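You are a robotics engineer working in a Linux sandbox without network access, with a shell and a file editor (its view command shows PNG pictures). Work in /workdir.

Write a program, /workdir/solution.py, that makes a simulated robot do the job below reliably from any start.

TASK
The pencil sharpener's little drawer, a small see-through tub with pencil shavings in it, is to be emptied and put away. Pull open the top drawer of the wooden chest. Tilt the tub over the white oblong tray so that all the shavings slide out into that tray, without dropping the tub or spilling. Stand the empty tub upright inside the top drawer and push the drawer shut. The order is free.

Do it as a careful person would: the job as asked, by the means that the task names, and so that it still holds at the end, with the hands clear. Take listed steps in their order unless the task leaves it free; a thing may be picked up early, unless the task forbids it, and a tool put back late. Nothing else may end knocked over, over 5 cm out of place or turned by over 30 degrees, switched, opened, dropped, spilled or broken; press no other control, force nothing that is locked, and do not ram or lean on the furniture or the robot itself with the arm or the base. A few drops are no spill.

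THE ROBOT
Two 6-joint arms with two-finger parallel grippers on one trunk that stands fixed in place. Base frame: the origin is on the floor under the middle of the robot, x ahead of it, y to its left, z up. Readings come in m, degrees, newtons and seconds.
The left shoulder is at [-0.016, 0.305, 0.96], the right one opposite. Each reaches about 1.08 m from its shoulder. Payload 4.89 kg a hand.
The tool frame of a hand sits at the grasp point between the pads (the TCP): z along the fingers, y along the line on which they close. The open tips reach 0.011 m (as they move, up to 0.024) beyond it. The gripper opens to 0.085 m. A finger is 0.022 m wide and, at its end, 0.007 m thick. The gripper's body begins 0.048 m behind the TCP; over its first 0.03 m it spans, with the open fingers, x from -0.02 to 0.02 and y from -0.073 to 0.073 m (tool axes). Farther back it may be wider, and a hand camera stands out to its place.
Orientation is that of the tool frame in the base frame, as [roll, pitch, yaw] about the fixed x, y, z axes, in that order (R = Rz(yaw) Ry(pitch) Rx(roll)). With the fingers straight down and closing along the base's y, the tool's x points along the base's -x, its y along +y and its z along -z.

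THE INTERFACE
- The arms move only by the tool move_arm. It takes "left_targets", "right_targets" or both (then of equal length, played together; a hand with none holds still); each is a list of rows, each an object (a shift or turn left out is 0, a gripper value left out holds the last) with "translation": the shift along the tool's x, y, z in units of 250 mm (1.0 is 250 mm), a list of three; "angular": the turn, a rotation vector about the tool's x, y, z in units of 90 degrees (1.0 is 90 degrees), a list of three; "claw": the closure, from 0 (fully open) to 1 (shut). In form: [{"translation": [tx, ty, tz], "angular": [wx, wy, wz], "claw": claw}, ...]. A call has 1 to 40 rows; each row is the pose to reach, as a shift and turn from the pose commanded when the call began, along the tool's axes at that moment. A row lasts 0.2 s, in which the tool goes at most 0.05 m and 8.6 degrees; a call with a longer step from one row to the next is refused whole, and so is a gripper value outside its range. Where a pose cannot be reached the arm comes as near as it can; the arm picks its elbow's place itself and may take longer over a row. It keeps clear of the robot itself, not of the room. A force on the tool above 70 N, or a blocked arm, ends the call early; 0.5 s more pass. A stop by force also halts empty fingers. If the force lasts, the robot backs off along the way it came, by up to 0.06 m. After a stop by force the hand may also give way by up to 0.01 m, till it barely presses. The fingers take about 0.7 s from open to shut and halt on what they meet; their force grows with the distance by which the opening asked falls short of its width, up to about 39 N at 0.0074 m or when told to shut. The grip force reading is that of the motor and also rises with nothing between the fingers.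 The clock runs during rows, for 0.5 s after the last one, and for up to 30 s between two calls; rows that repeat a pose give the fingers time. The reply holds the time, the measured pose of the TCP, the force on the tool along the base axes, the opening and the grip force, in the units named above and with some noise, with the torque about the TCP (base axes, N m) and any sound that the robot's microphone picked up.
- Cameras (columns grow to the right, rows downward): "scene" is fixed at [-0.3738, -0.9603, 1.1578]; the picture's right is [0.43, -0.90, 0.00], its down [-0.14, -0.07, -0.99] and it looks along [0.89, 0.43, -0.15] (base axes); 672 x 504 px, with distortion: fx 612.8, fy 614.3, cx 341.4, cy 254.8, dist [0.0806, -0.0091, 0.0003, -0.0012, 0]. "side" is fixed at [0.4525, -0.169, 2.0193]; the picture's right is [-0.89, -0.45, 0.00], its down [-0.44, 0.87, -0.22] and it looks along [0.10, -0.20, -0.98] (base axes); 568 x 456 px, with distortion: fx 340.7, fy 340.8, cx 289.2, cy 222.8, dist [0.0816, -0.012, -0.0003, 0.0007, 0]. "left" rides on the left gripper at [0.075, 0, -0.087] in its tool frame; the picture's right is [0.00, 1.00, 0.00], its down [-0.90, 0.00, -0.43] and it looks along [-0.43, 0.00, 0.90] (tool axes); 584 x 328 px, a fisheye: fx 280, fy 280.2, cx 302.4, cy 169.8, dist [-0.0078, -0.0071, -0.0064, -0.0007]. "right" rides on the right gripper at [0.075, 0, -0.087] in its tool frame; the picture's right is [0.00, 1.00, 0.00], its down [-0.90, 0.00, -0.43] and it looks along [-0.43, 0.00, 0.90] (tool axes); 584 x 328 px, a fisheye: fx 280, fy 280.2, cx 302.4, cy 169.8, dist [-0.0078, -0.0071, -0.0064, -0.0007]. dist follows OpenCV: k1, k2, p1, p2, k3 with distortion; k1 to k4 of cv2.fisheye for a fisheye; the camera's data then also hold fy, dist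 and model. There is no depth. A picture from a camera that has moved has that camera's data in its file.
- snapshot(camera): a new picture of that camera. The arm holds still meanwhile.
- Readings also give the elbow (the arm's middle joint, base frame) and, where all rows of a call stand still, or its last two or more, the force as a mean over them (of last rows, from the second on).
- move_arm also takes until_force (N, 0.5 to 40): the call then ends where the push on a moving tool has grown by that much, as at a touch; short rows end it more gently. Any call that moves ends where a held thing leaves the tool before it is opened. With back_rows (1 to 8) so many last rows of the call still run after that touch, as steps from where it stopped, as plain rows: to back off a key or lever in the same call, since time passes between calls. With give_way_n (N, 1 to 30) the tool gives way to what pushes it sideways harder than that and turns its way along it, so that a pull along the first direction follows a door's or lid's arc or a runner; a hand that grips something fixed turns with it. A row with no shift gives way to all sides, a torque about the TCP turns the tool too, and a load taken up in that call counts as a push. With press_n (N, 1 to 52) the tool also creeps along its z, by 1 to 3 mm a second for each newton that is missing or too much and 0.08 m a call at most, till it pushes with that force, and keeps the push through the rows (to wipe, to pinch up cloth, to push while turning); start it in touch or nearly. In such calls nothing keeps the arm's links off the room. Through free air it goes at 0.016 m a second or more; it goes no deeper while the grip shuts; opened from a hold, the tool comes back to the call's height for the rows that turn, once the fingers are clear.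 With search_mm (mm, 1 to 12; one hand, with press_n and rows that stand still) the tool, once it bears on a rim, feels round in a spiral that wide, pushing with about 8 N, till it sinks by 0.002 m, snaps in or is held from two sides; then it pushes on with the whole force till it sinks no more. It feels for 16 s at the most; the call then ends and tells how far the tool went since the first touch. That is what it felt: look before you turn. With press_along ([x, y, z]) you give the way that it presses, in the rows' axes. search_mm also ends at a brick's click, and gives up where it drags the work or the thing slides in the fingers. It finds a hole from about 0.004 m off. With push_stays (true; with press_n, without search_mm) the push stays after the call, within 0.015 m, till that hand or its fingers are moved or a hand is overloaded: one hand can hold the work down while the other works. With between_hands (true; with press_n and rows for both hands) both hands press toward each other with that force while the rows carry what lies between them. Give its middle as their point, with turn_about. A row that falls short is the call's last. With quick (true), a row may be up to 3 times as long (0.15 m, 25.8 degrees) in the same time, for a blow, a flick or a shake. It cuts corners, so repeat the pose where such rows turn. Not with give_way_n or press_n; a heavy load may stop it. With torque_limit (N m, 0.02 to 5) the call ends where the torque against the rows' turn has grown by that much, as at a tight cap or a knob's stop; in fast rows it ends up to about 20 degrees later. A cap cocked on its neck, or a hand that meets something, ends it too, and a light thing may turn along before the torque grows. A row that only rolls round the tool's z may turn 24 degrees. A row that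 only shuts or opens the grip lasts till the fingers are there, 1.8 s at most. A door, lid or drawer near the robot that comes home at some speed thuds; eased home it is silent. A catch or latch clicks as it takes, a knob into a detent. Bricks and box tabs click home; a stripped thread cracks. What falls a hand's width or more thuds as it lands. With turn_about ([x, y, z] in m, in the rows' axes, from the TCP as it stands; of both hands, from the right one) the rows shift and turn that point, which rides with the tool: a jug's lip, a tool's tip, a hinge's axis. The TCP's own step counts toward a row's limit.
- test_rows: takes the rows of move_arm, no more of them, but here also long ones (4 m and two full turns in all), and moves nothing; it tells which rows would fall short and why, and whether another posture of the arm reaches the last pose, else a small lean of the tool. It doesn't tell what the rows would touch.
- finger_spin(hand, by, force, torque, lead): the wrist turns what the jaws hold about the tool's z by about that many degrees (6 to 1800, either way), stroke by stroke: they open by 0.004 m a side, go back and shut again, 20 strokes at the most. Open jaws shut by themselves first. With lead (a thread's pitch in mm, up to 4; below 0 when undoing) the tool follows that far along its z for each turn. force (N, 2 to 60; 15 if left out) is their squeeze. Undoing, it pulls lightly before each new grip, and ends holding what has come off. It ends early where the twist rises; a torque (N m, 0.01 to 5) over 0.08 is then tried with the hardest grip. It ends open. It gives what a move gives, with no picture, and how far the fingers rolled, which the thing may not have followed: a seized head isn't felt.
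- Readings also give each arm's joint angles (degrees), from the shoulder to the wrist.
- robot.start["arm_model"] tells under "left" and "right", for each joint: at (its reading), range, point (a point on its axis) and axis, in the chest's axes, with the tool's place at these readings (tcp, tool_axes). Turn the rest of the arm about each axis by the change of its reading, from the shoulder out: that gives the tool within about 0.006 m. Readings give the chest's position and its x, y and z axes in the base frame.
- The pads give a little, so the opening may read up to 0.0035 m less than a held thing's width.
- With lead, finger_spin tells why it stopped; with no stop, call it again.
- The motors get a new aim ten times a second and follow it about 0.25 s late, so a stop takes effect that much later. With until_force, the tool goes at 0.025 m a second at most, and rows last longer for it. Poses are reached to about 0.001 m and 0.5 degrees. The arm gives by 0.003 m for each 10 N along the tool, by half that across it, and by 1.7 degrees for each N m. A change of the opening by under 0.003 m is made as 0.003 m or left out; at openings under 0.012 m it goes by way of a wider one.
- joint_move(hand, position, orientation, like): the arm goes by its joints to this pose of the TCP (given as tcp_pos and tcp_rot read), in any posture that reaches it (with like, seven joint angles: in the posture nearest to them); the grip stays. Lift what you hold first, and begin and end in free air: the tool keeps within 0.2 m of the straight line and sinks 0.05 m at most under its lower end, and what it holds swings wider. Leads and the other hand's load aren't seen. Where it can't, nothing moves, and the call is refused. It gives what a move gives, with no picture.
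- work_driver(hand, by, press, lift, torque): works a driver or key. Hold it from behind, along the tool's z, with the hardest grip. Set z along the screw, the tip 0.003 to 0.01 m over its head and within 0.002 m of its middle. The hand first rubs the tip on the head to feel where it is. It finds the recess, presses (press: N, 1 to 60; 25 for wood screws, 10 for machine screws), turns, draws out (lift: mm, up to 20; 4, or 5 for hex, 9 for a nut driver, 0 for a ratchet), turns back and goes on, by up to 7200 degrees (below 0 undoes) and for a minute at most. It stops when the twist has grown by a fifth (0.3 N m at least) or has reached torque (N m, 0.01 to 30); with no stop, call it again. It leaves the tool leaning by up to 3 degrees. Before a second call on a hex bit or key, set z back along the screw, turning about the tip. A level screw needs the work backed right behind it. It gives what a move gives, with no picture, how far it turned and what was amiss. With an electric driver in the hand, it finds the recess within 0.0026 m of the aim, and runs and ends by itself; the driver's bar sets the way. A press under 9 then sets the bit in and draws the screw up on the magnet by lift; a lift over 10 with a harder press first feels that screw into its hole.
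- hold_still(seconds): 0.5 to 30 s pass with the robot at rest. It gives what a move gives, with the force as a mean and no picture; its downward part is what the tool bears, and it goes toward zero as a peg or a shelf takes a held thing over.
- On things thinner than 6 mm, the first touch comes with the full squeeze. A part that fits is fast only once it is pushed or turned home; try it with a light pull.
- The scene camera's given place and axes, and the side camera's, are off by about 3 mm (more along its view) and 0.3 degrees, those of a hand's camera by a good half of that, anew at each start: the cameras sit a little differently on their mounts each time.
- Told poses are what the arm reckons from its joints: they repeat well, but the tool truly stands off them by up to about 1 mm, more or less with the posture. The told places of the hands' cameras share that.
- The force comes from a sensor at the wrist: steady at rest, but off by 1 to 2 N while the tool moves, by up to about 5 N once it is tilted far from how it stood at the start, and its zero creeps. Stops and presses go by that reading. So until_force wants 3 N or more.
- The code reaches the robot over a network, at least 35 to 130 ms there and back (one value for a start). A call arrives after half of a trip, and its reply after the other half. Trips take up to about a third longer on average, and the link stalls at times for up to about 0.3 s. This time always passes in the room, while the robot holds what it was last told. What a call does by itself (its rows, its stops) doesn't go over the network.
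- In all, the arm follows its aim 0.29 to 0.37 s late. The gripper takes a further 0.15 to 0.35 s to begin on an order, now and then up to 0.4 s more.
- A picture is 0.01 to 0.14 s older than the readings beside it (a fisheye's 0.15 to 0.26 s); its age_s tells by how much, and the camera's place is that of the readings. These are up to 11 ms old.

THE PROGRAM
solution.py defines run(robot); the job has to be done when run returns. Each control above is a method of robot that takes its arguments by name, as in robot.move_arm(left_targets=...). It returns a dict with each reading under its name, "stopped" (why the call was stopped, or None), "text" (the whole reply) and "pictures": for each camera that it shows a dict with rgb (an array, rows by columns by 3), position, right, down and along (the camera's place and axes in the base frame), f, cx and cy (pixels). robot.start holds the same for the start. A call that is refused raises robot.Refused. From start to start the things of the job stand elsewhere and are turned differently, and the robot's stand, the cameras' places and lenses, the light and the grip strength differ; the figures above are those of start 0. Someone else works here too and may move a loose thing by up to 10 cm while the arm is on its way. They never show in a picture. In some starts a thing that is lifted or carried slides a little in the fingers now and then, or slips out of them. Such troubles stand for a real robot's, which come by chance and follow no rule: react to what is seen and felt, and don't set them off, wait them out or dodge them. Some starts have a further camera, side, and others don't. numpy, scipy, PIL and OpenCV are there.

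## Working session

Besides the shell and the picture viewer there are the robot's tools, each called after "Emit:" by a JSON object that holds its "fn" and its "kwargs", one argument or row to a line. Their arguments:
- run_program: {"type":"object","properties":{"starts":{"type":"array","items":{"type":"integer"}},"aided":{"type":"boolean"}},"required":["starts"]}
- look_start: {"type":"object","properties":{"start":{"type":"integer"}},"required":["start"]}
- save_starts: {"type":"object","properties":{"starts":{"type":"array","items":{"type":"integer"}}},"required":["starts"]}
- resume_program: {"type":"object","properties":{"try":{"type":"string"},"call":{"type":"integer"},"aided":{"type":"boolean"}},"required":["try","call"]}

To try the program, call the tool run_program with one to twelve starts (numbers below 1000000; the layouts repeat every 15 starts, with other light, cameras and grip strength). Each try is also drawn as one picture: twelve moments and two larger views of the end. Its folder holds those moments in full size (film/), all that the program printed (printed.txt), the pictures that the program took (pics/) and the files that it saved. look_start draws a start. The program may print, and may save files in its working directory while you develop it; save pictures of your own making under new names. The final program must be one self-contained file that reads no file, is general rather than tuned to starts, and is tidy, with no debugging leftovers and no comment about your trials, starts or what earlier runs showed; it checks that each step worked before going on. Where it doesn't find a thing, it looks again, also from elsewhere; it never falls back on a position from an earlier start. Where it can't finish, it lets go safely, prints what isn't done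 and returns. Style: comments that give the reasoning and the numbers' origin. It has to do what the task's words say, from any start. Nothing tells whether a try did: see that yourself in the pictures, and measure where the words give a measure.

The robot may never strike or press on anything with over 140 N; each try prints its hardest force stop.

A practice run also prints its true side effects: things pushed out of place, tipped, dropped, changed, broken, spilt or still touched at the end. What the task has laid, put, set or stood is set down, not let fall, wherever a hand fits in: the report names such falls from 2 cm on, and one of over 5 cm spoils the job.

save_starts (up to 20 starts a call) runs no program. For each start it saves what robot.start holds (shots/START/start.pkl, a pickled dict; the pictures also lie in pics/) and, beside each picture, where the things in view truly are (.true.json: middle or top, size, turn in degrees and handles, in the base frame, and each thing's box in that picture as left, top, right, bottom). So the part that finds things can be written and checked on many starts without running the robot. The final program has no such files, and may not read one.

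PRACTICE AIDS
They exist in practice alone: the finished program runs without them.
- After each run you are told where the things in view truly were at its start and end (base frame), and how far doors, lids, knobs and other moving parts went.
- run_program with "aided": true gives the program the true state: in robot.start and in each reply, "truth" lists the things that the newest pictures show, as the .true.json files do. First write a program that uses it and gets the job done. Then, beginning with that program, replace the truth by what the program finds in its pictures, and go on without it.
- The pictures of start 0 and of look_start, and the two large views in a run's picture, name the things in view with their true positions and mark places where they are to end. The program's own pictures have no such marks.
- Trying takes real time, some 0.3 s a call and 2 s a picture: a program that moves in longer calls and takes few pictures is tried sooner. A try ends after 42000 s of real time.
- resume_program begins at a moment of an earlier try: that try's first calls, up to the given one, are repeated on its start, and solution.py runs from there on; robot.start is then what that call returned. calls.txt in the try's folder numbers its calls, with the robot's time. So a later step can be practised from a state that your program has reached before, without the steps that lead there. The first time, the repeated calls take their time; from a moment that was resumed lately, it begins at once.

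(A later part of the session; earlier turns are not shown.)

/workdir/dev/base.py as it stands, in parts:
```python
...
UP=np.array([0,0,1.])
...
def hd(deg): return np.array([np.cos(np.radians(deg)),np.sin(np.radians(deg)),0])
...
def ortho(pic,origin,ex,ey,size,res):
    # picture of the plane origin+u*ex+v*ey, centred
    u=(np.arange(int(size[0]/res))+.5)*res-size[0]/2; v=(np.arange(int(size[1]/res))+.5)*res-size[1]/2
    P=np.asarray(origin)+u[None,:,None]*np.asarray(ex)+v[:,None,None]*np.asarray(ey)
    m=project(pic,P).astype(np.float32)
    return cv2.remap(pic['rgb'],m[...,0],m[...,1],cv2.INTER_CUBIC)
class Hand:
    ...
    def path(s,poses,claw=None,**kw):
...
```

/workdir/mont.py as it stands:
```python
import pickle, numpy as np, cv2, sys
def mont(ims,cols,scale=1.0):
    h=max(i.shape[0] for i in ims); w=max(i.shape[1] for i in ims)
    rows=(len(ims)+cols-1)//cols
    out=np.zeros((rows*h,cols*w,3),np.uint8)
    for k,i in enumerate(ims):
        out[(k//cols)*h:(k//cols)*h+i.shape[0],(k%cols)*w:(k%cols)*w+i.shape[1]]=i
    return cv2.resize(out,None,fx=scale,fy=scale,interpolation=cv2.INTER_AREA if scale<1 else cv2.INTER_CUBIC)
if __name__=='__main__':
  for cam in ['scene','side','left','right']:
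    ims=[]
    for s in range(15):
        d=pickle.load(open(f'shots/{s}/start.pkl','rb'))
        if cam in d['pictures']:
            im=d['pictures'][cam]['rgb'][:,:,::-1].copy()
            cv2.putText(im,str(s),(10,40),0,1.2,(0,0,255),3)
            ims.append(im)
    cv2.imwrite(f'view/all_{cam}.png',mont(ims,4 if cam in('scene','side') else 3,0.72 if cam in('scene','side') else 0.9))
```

View /workdir/view/a.png

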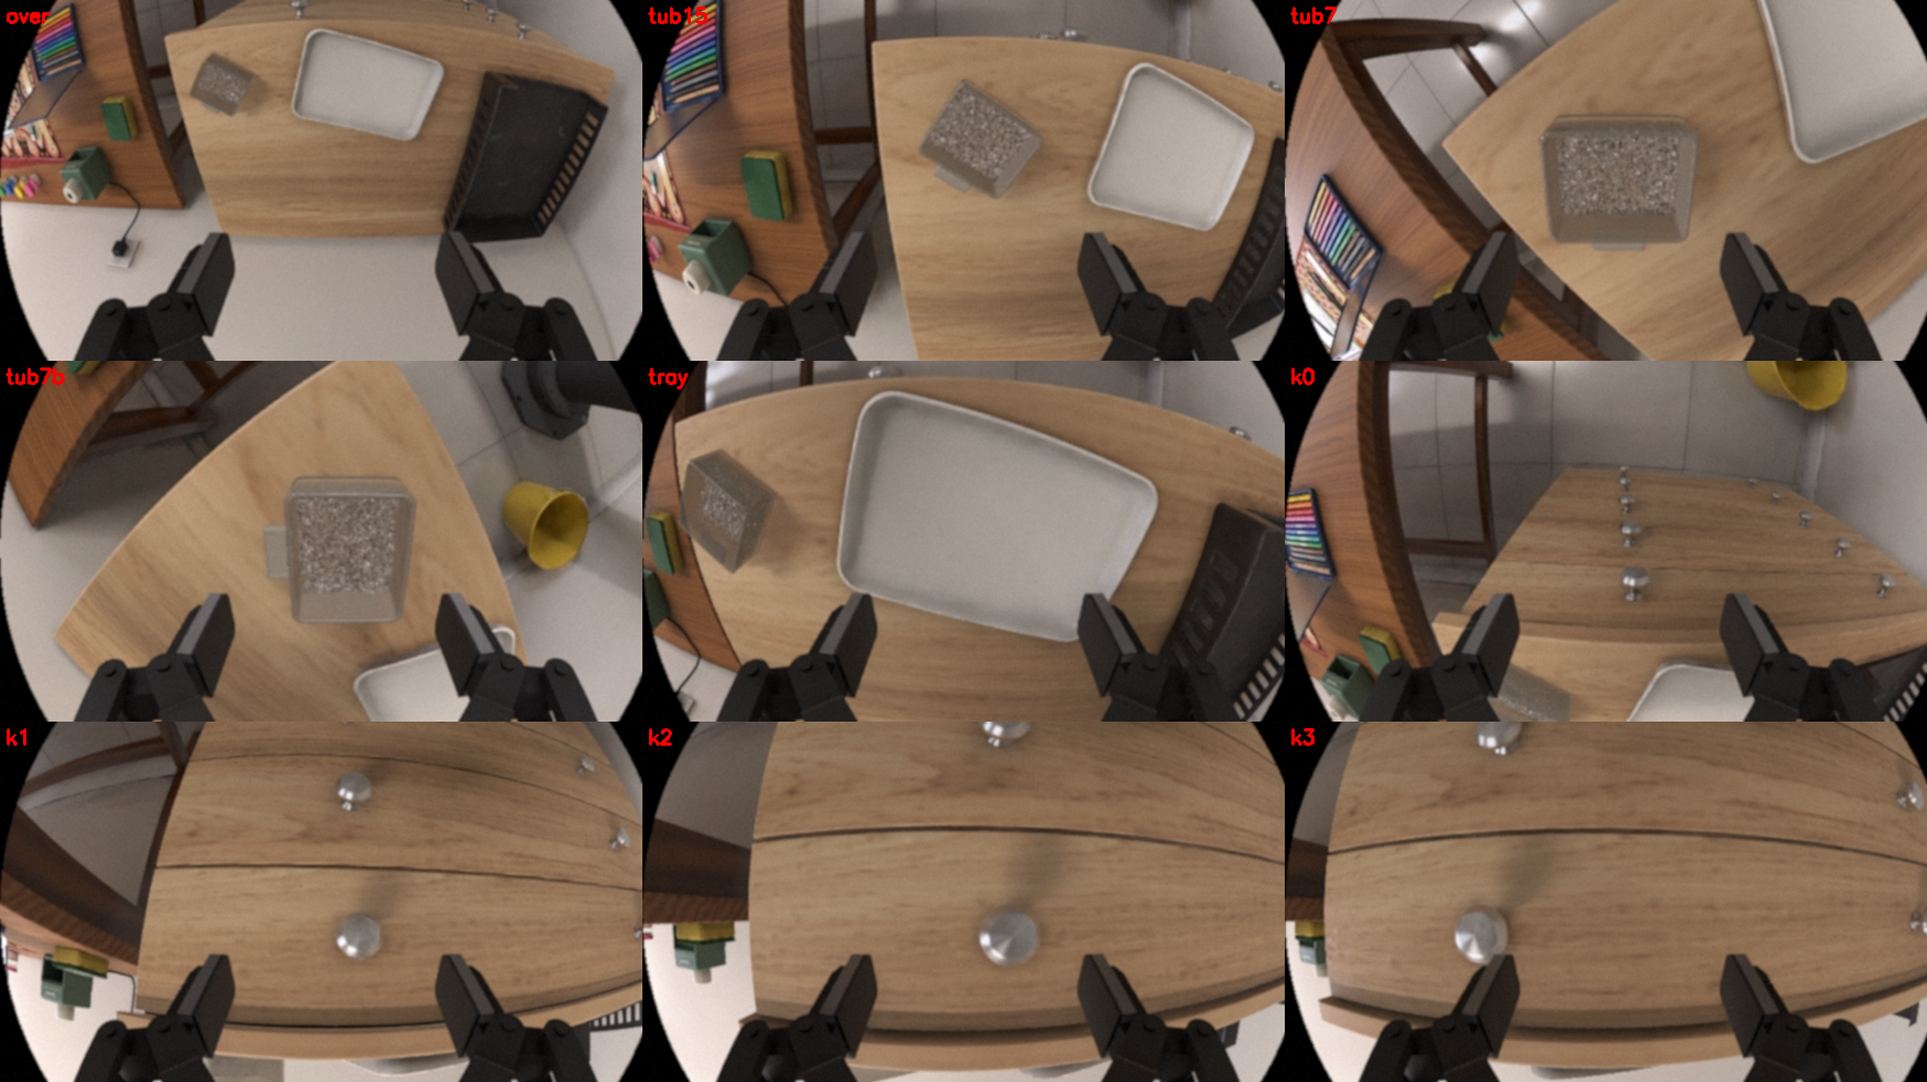

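```bash
cd /workdir/dev && cat > meas1.py <<'E'
from base import *
import sys; sys.path.insert(0,'..')
from mont import mont
L=pickle.load(open('../runs/002_start1/log.pkl','rb'))
P={t:p for t,c,p,r in L if c=='right'}
def grid(im,res,step=.01):
    im=im[:,:,::-1].copy();h,w=im.shape[:2]
    for k in range(-60,61):
        x=int(w/2+k*step/res);y=int(h/2+k*step/res)
        for j in range(-60,61):
            cv2.circle(im,(x,int(h/2+j*step/res)),2 if (k%5==0 and j%5==0) else 1,(255,0,0) if k and j else (0,0,255),-1)
    return im
ims=[]
for z in (.88,.868):
  for t in ('tub15','tub7','tub7b'):
    ims.append(grid(ortho(P[t],[.849,-.213,z],hd(56),hd(56-90),(.12,.12),.00025),.00025))
cv2.imwrite('../view/a.png',mont(ims,3))
E
python3 meas1.py
```

```text
(no output)
```

View /workdir/view/a.png

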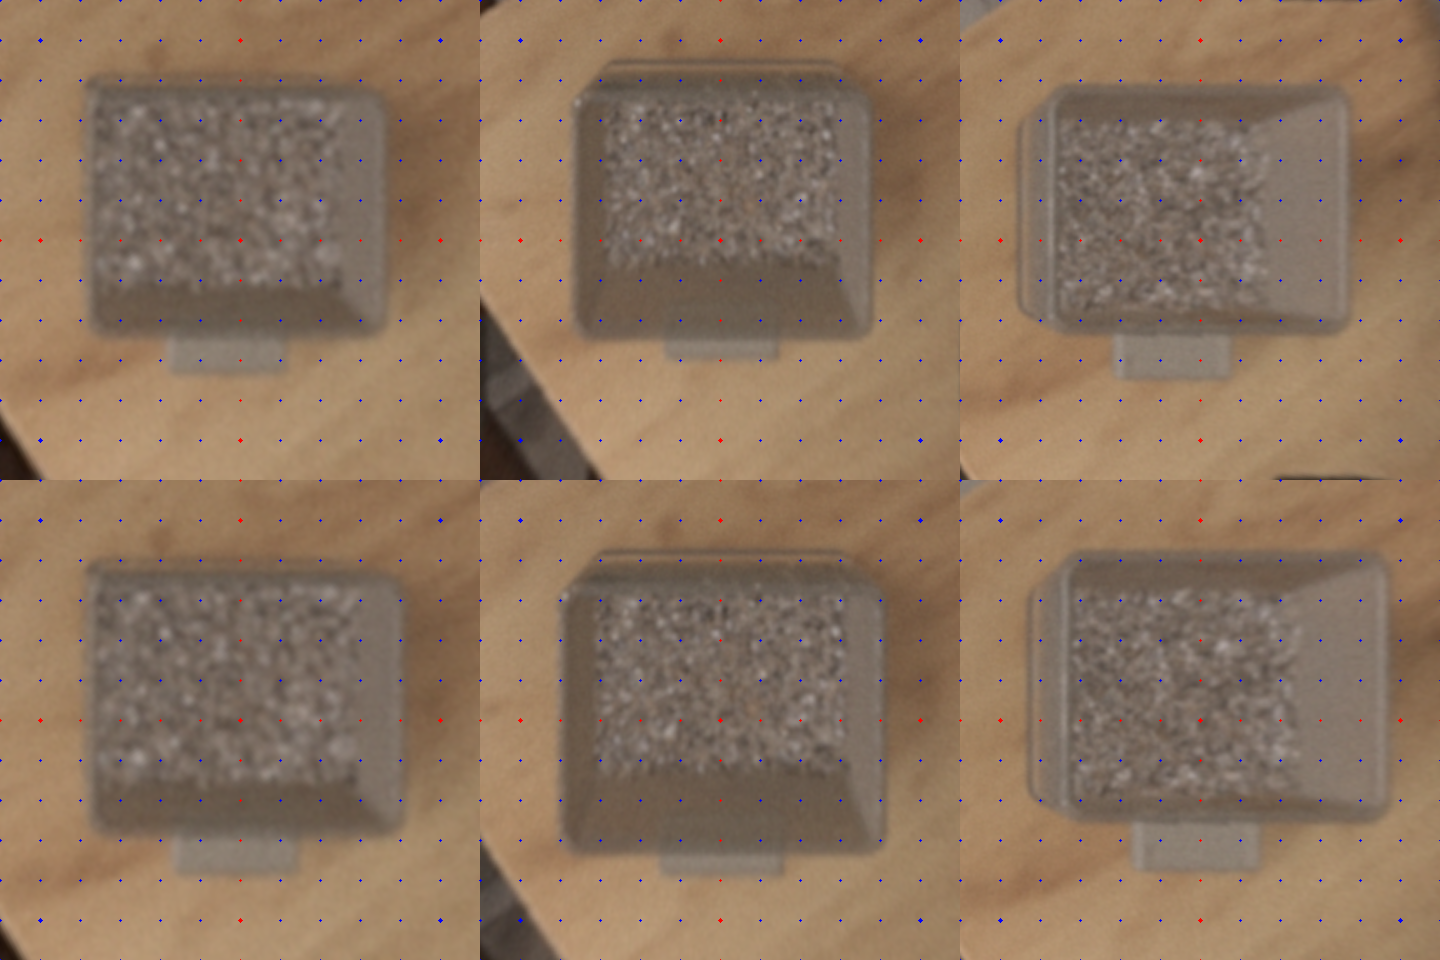

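```bash
cd /workdir/dev && cat >> base.py <<'E'
E
cat > util.py <<'E'
from base import *
import sys,json,glob; sys.path.insert(0,'/workdir')
from mont import mont
np.set_printoptions(precision=4,suppress=True,linewidth=200)
def grid(im,res,step=.01):
    im=im[:,:,::-1].copy();h,w=im.shape[:2]
    for k in range(-60,61):
        x=int(w/2+k*step/res)
        for j in range(-60,61):
            cv2.circle(im,(x,int(h/2+j*step/res)),2 if (k%5==0 and j%5==0) else 1,(255,0,0) if k and j else (0,0,255),-1)
    return im
def shot(s):
    d=pickle.load(open(f'/workdir/shots/{s}/start.pkl','rb'));T={}
    for f in glob.glob(f'/workdir/shots/{s}/pics/*.true.json'):
        for t in json.load(open(f))['things']: T[t['name']]=t
    d['truth']=list(T.values());return d
def save(im,n='a'): cv2.imwrite(f'/workdir/view/{n}.png',im)
E
cat > meas2.py <<'E'
from util import *
L=pickle.load(open('../runs/002_start1/log.pkl','rb'))
P={t:p for t,c,p,r in L if c=='right'}
ims=[]
# frame: origin mid between knobs; image right = -y, down = -x
ims.append(grid(ortho(P['over'],[.95,.1,.84],[0,-1,0],[-1,0,0],(1.2,.7),.00125),.00125,.02))
d=shot(3);ims.append(grid(ortho(d['pictures']['side'],[.95,.1,.84],[0,-1,0],[-1,0,0],(1.2,.7),.00125),.00125,.02))
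d=shot(2);ims.append(grid(ortho(d['pictures']['side'],[.95,.15,.84],[0,-1,0],[-1,0,0],(1.2,.7),.00125),.00125,.02))
d=shot(10);ims.append(grid(ortho(d['pictures']['right'],[.45,.15,.0],[0,-1,0],[-1,0,0],(2.4,1.4),.0025),.0025,.05))
save(mont(ims,2))
ims=[]
ims.append(grid(ortho(P['tub15'],[.75,-.101,.75],[0,-1,0],[-1,0,0],(.1,.1),.00025),.00025))
ims.append(grid(ortho(P['k0'],[.75,-.101,.75],[0,-1,0],[-1,0,0],(.1,.1),.00025),.00025))
for t in('k1','k2','k3'): ims.append(grid(ortho(P[t],[.75,-.101,.75],[0,-1,0],[0,0,-1],(.1,.1),.00025),.00025))
d=shot(3);ims.append(grid(ortho(d['pictures']['scene'],[.75,-.101,.75],[1,0,0],[0,0,-1],(.1,.1),.00025),.00025))
ims.append(grid(ortho(d['pictures']['side'],[.75,-.101,.75],[0,-1,0],[-1,0,0],(.1,.1),.00025),.00025))
d=shot(8);ims.append(grid(ortho(d['pictures']['side'],[.75,-.051,.75],[0,-1,0],[-1,0,0],(.1,.1),.00025),.00025))
save(mont(ims,4),'b')
E
python3 meas2.py
```

```text
(no output)
```

View /workdir/view/a.png

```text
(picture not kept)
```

View /workdir/view/b.png

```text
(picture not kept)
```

```bash
cd /workdir
cd dev && cat > kin.py <<'E'
from base import *
BASE=np.array([.06,-.42,.96]);UA,FA,OFF,WR,TOOL=.425,.392,.134,.1,.242
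LO=np.array([-170,-95,2,-66,-170,-175.]);HI=np.array([170,112,164,273,170,175.])
M=np.array([1,-1,1.])
def ik(side,p,R,flip=1):
    x,z=R[...,0],R[...,2]
    if side=='left': p,x,z=p*M,x*M,z*M
    W=p-TOOL*z-BASE;rho=np.maximum(np.hypot(W[...,0],W[...,1]),OFF)
    q1=np.arctan2(W[...,1],W[...,0])-np.arcsin(OFF/rho)
    r=np.stack([np.cos(q1),np.sin(q1),0*q1],-1);t=np.cross(UP,r)
    q5=flip*np.arccos(np.clip((z*t).sum(-1),-1,1))
    psi=np.arctan2(-flip*(z*r).sum(-1),-flip*z[...,2])
    a=np.sqrt(rho**2-OFF**2)-WR*np.cos(psi);b=W[...,2]+WR*np.sin(psi)
    q3=np.arccos(np.clip((a*a+b*b-UA**2-FA**2)/(2*UA*FA),-1,1))
    q2=np.arctan2(a,b)-np.arctan2(FA*np.sin(q3),UA+FA*np.cos(q3))
    q4=(q2+q3-psi+1.33)%(2*np.pi)-1.33
    x0=-(r*np.cos(psi)[...,None]-UP*np.sin(psi)[...,None])
    q6=np.arctan2((x*np.cross(z,x0)).sum(-1),(x*x0).sum(-1))
    return np.degrees(np.stack([q1,q2,q3,q4,q5,q6],-1))
def fk(side,q):
    q=np.radians(q);q1,q2,q3,q4,q5,q6=[q[...,i,None] for i in range(6)]
    r=np.concatenate([np.cos(q1),np.sin(q1),0*q1],-1);t=np.cross(UP,r)
    el=BASE+UA*(r*np.sin(q2)+UP*np.cos(q2));w1=el+FA*(r*np.sin(q2+q3)+UP*np.cos(q2+q3))
    psi=q2+q3-q4;e=r*np.cos(psi)-UP*np.sin(psi)
    W=w1+OFF*t+WR*e;z=t*np.cos(q5)-np.cross(e,t)*np.sin(q5)
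    x=-e*np.cos(q6)-np.cross(z,e)*np.sin(q6)
    links=[(BASE+.138*t,el+.138*t,.06),(el+.16*t,el,.06),(el,w1,.045),(w1-.02*t,w1+OFF*t,.045),(w1+OFF*t-.02*e,W,.045),(W-.02*z,W+.12*z,.045)]
    p=W+TOOL*z
    if side=='left': p,x,z=p*M,x*M,z*M;links=[(a*M,b*M,c) for a,b,c in links]
    return p,np.stack([x,np.cross(z,x),z],-1),links
E
cat > meas3.py <<'E'
from util import *
from kin import *
L=pickle.load(open('../runs/002_start1/log.pkl','rb'))
for t,c,p,r in L[::4]:
  for h in('left','right'):
    P=np.array(r[h+'_tcp_pos']);R=Rot.from_euler('xyz',r[h+'_tcp_rot'],degrees=True).as_matrix();q=np.delete(r[h+'_joint angles'],2)
    print(ik(h,P,R)-q,fk(h,q)[0]-P,np.abs(fk(h,q)[1]-R).max().round(4))
ims=[]
for s,h in((5,'right'),(8,'left'),(4,'right'),(0,'right'),(14,'right'),(9,'right')):
    d=shot(s);P=np.array(d[h+'_tcp_pos'])
    ims.append(grid(np.clip(ortho(d['pictures']['scene'],P+[0,0,.1],[1,0,0] if s not in(0,14,9) else [0,-1,0],[0,0,-1],(.26,.3),.0005)*1.6,0,255).astype(np.uint8),.0005))
save(mont(ims,3))
ims=[]
d=shot(14);ims.append(grid(ortho(d['pictures']['scene'],[-.1,-.6,.8],[0,-1,0],[0,0,-1],(1.2,.8),.002),.002,.02))
d=shot(5);ims.append(grid(ortho(d['pictures']['side'],[.2,-.1,.8],[0,-1,0],[-1,0,0],(1.2,.8),.002),.002,.02))
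d=shot(0);ims.append(grid(ortho(d['pictures']['side'],[.1,-.2,.8],[0,-1,0],[-1,0,0],(1.2,.8),.002),.002,.02))
d=shot(7);ims.append(grid(ortho(d['pictures']['side'],[.1,-.1,.8],[0,-1,0],[-1,0,0],(1.2,.8),.002),.002,.02))
d=shot(7);ims.append(grid(ortho(d['pictures']['side'],[.65,-.5,.6],[0,-1,0],[-1,0,0],(1.5,1),.0025),.0025,.05))
d=shot(11);ims.append(grid(ortho(d['pictures']['right'],[.8,-.5,.6],[0,-1,0],[-1,0,0],(1.5,1),.0025),.0025,.05))
save(mont(ims,3),'b')
E
python3 meas3.py
```

```text
Traceback (most recent call last):
  File "/workdir/dev/meas3.py", line 6, in <module>
    P=np.array(r[h+'_tcp_pos']);R=Rot.from_euler('xyz',r[h+'_tcp_rot'],degrees=True).as_matrix();q=np.delete(r[h+'_joint angles'],2)
               ~^^^^^^^^^^^^^^
KeyError: 'left_tcp_pos'
```

View /workdir/view/a.png

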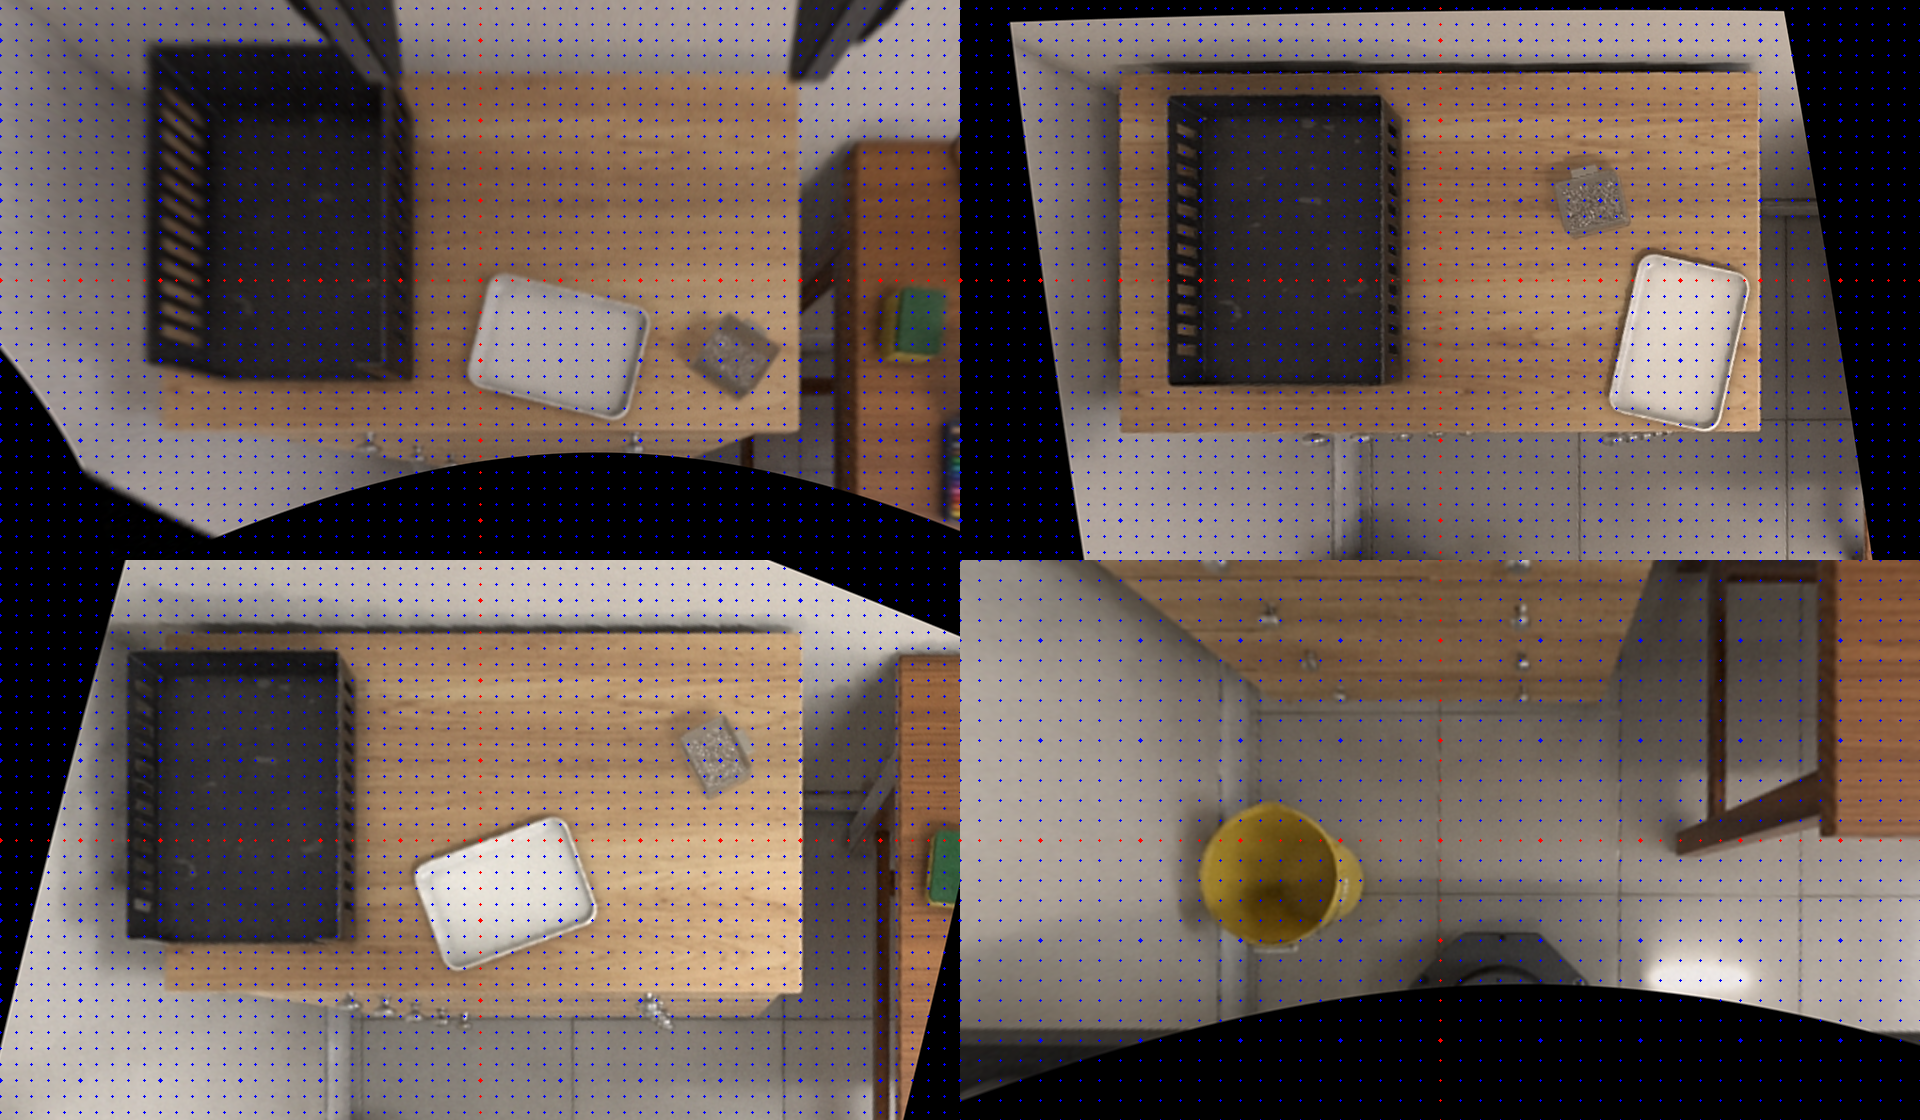

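View /workdir/view/b.png

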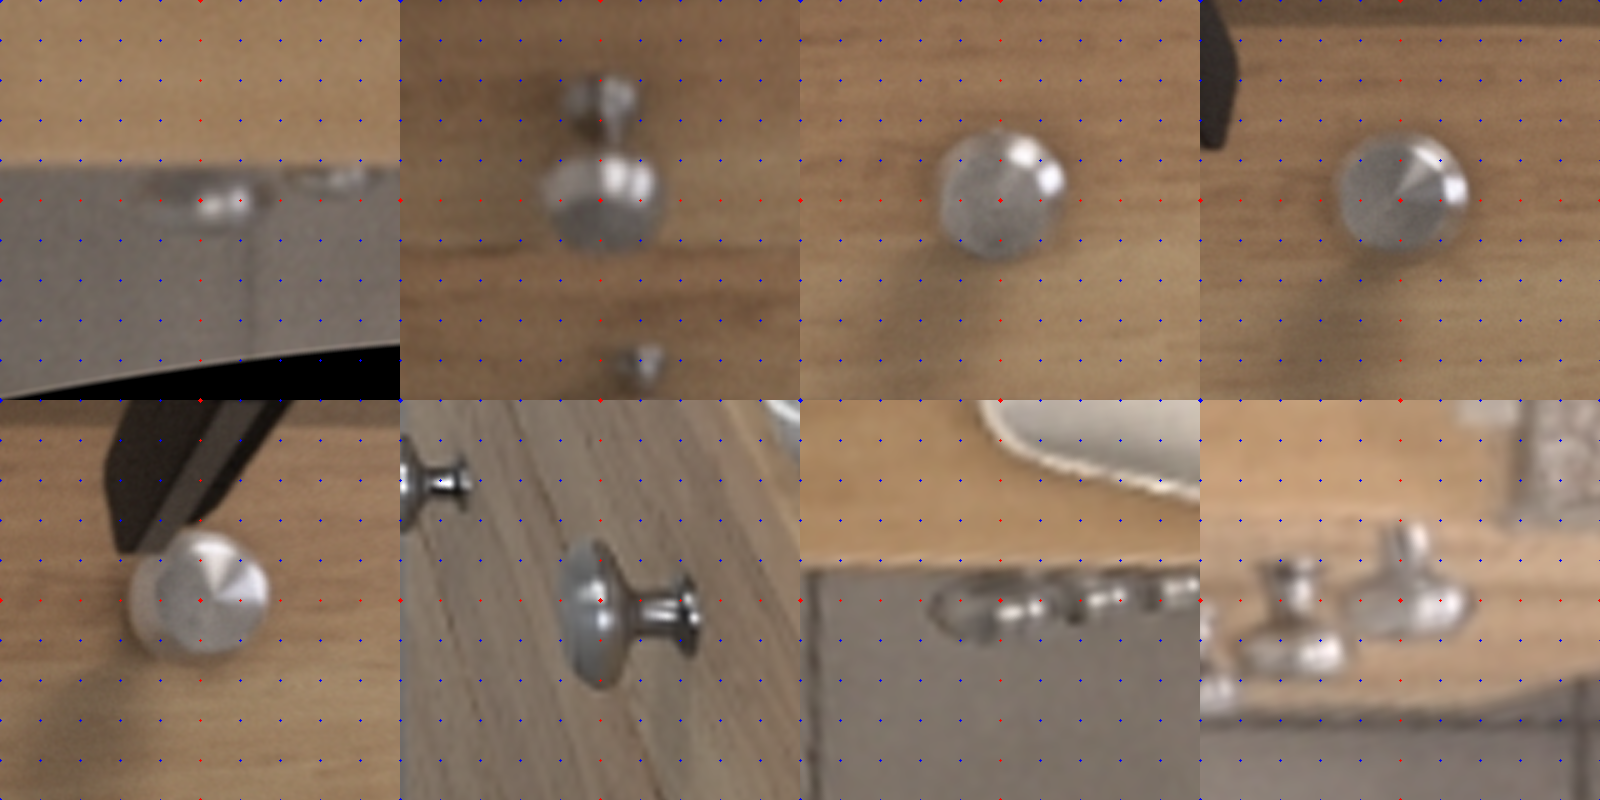

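```bash
cd /workdir/dev && python3 - <<'E'
s=open('meas3.py').read()
s=s.replace("for t,c,p,r in L[::4]:","print({k:v for k,v in L[0][3].items() if k!='truth'})\nfor r in [shot(0),shot(14),{**shot(1),'right_tcp_pos':[0.6892, -0.0226, 0.7671],'right_tcp_rot':[179.6, 63.6, -177.3],'right_joint angles':[29.3, 62.1, 0.0, 99.4, 222.6, 113.2, 12.5]}]:")
open('meas3.py','w').write(s)
E
python3 meas3.py
```

```text
{'stopped': None, 'text': 'taken', 'taken': ''}
[ 0.0205 -0.0423 -0.0516  0.0061  0.      0.0205] [ 0.0001  0.0002 -0.0009] 0.0015
[ 0.0248 -0.0494  0.0461 -0.0425 -0.0206  0.0247] [ 0.0003 -0.0005  0.0002] 0.0007
[-0.0403 -0.0593  0.0233  0.0639  0.     -0.0403] [-0.0003 -0.0003 -0.0005] 0.0013
[ 0.0008 -0.0129  0.1075  0.0928 -0.0182  0.0008] [-0.0001  0.      0.0007] 0.0003
[-0.0156 -0.0212  0.0859  0.0647  0.     -0.0156] [ 0.0001 -0.0001  0.0005] 0.0
[ 0.0193  0.0036 -0.0444 -0.0878  0.0711  0.0251] [-0.0001 -0.      0.0001] 0.0011
```

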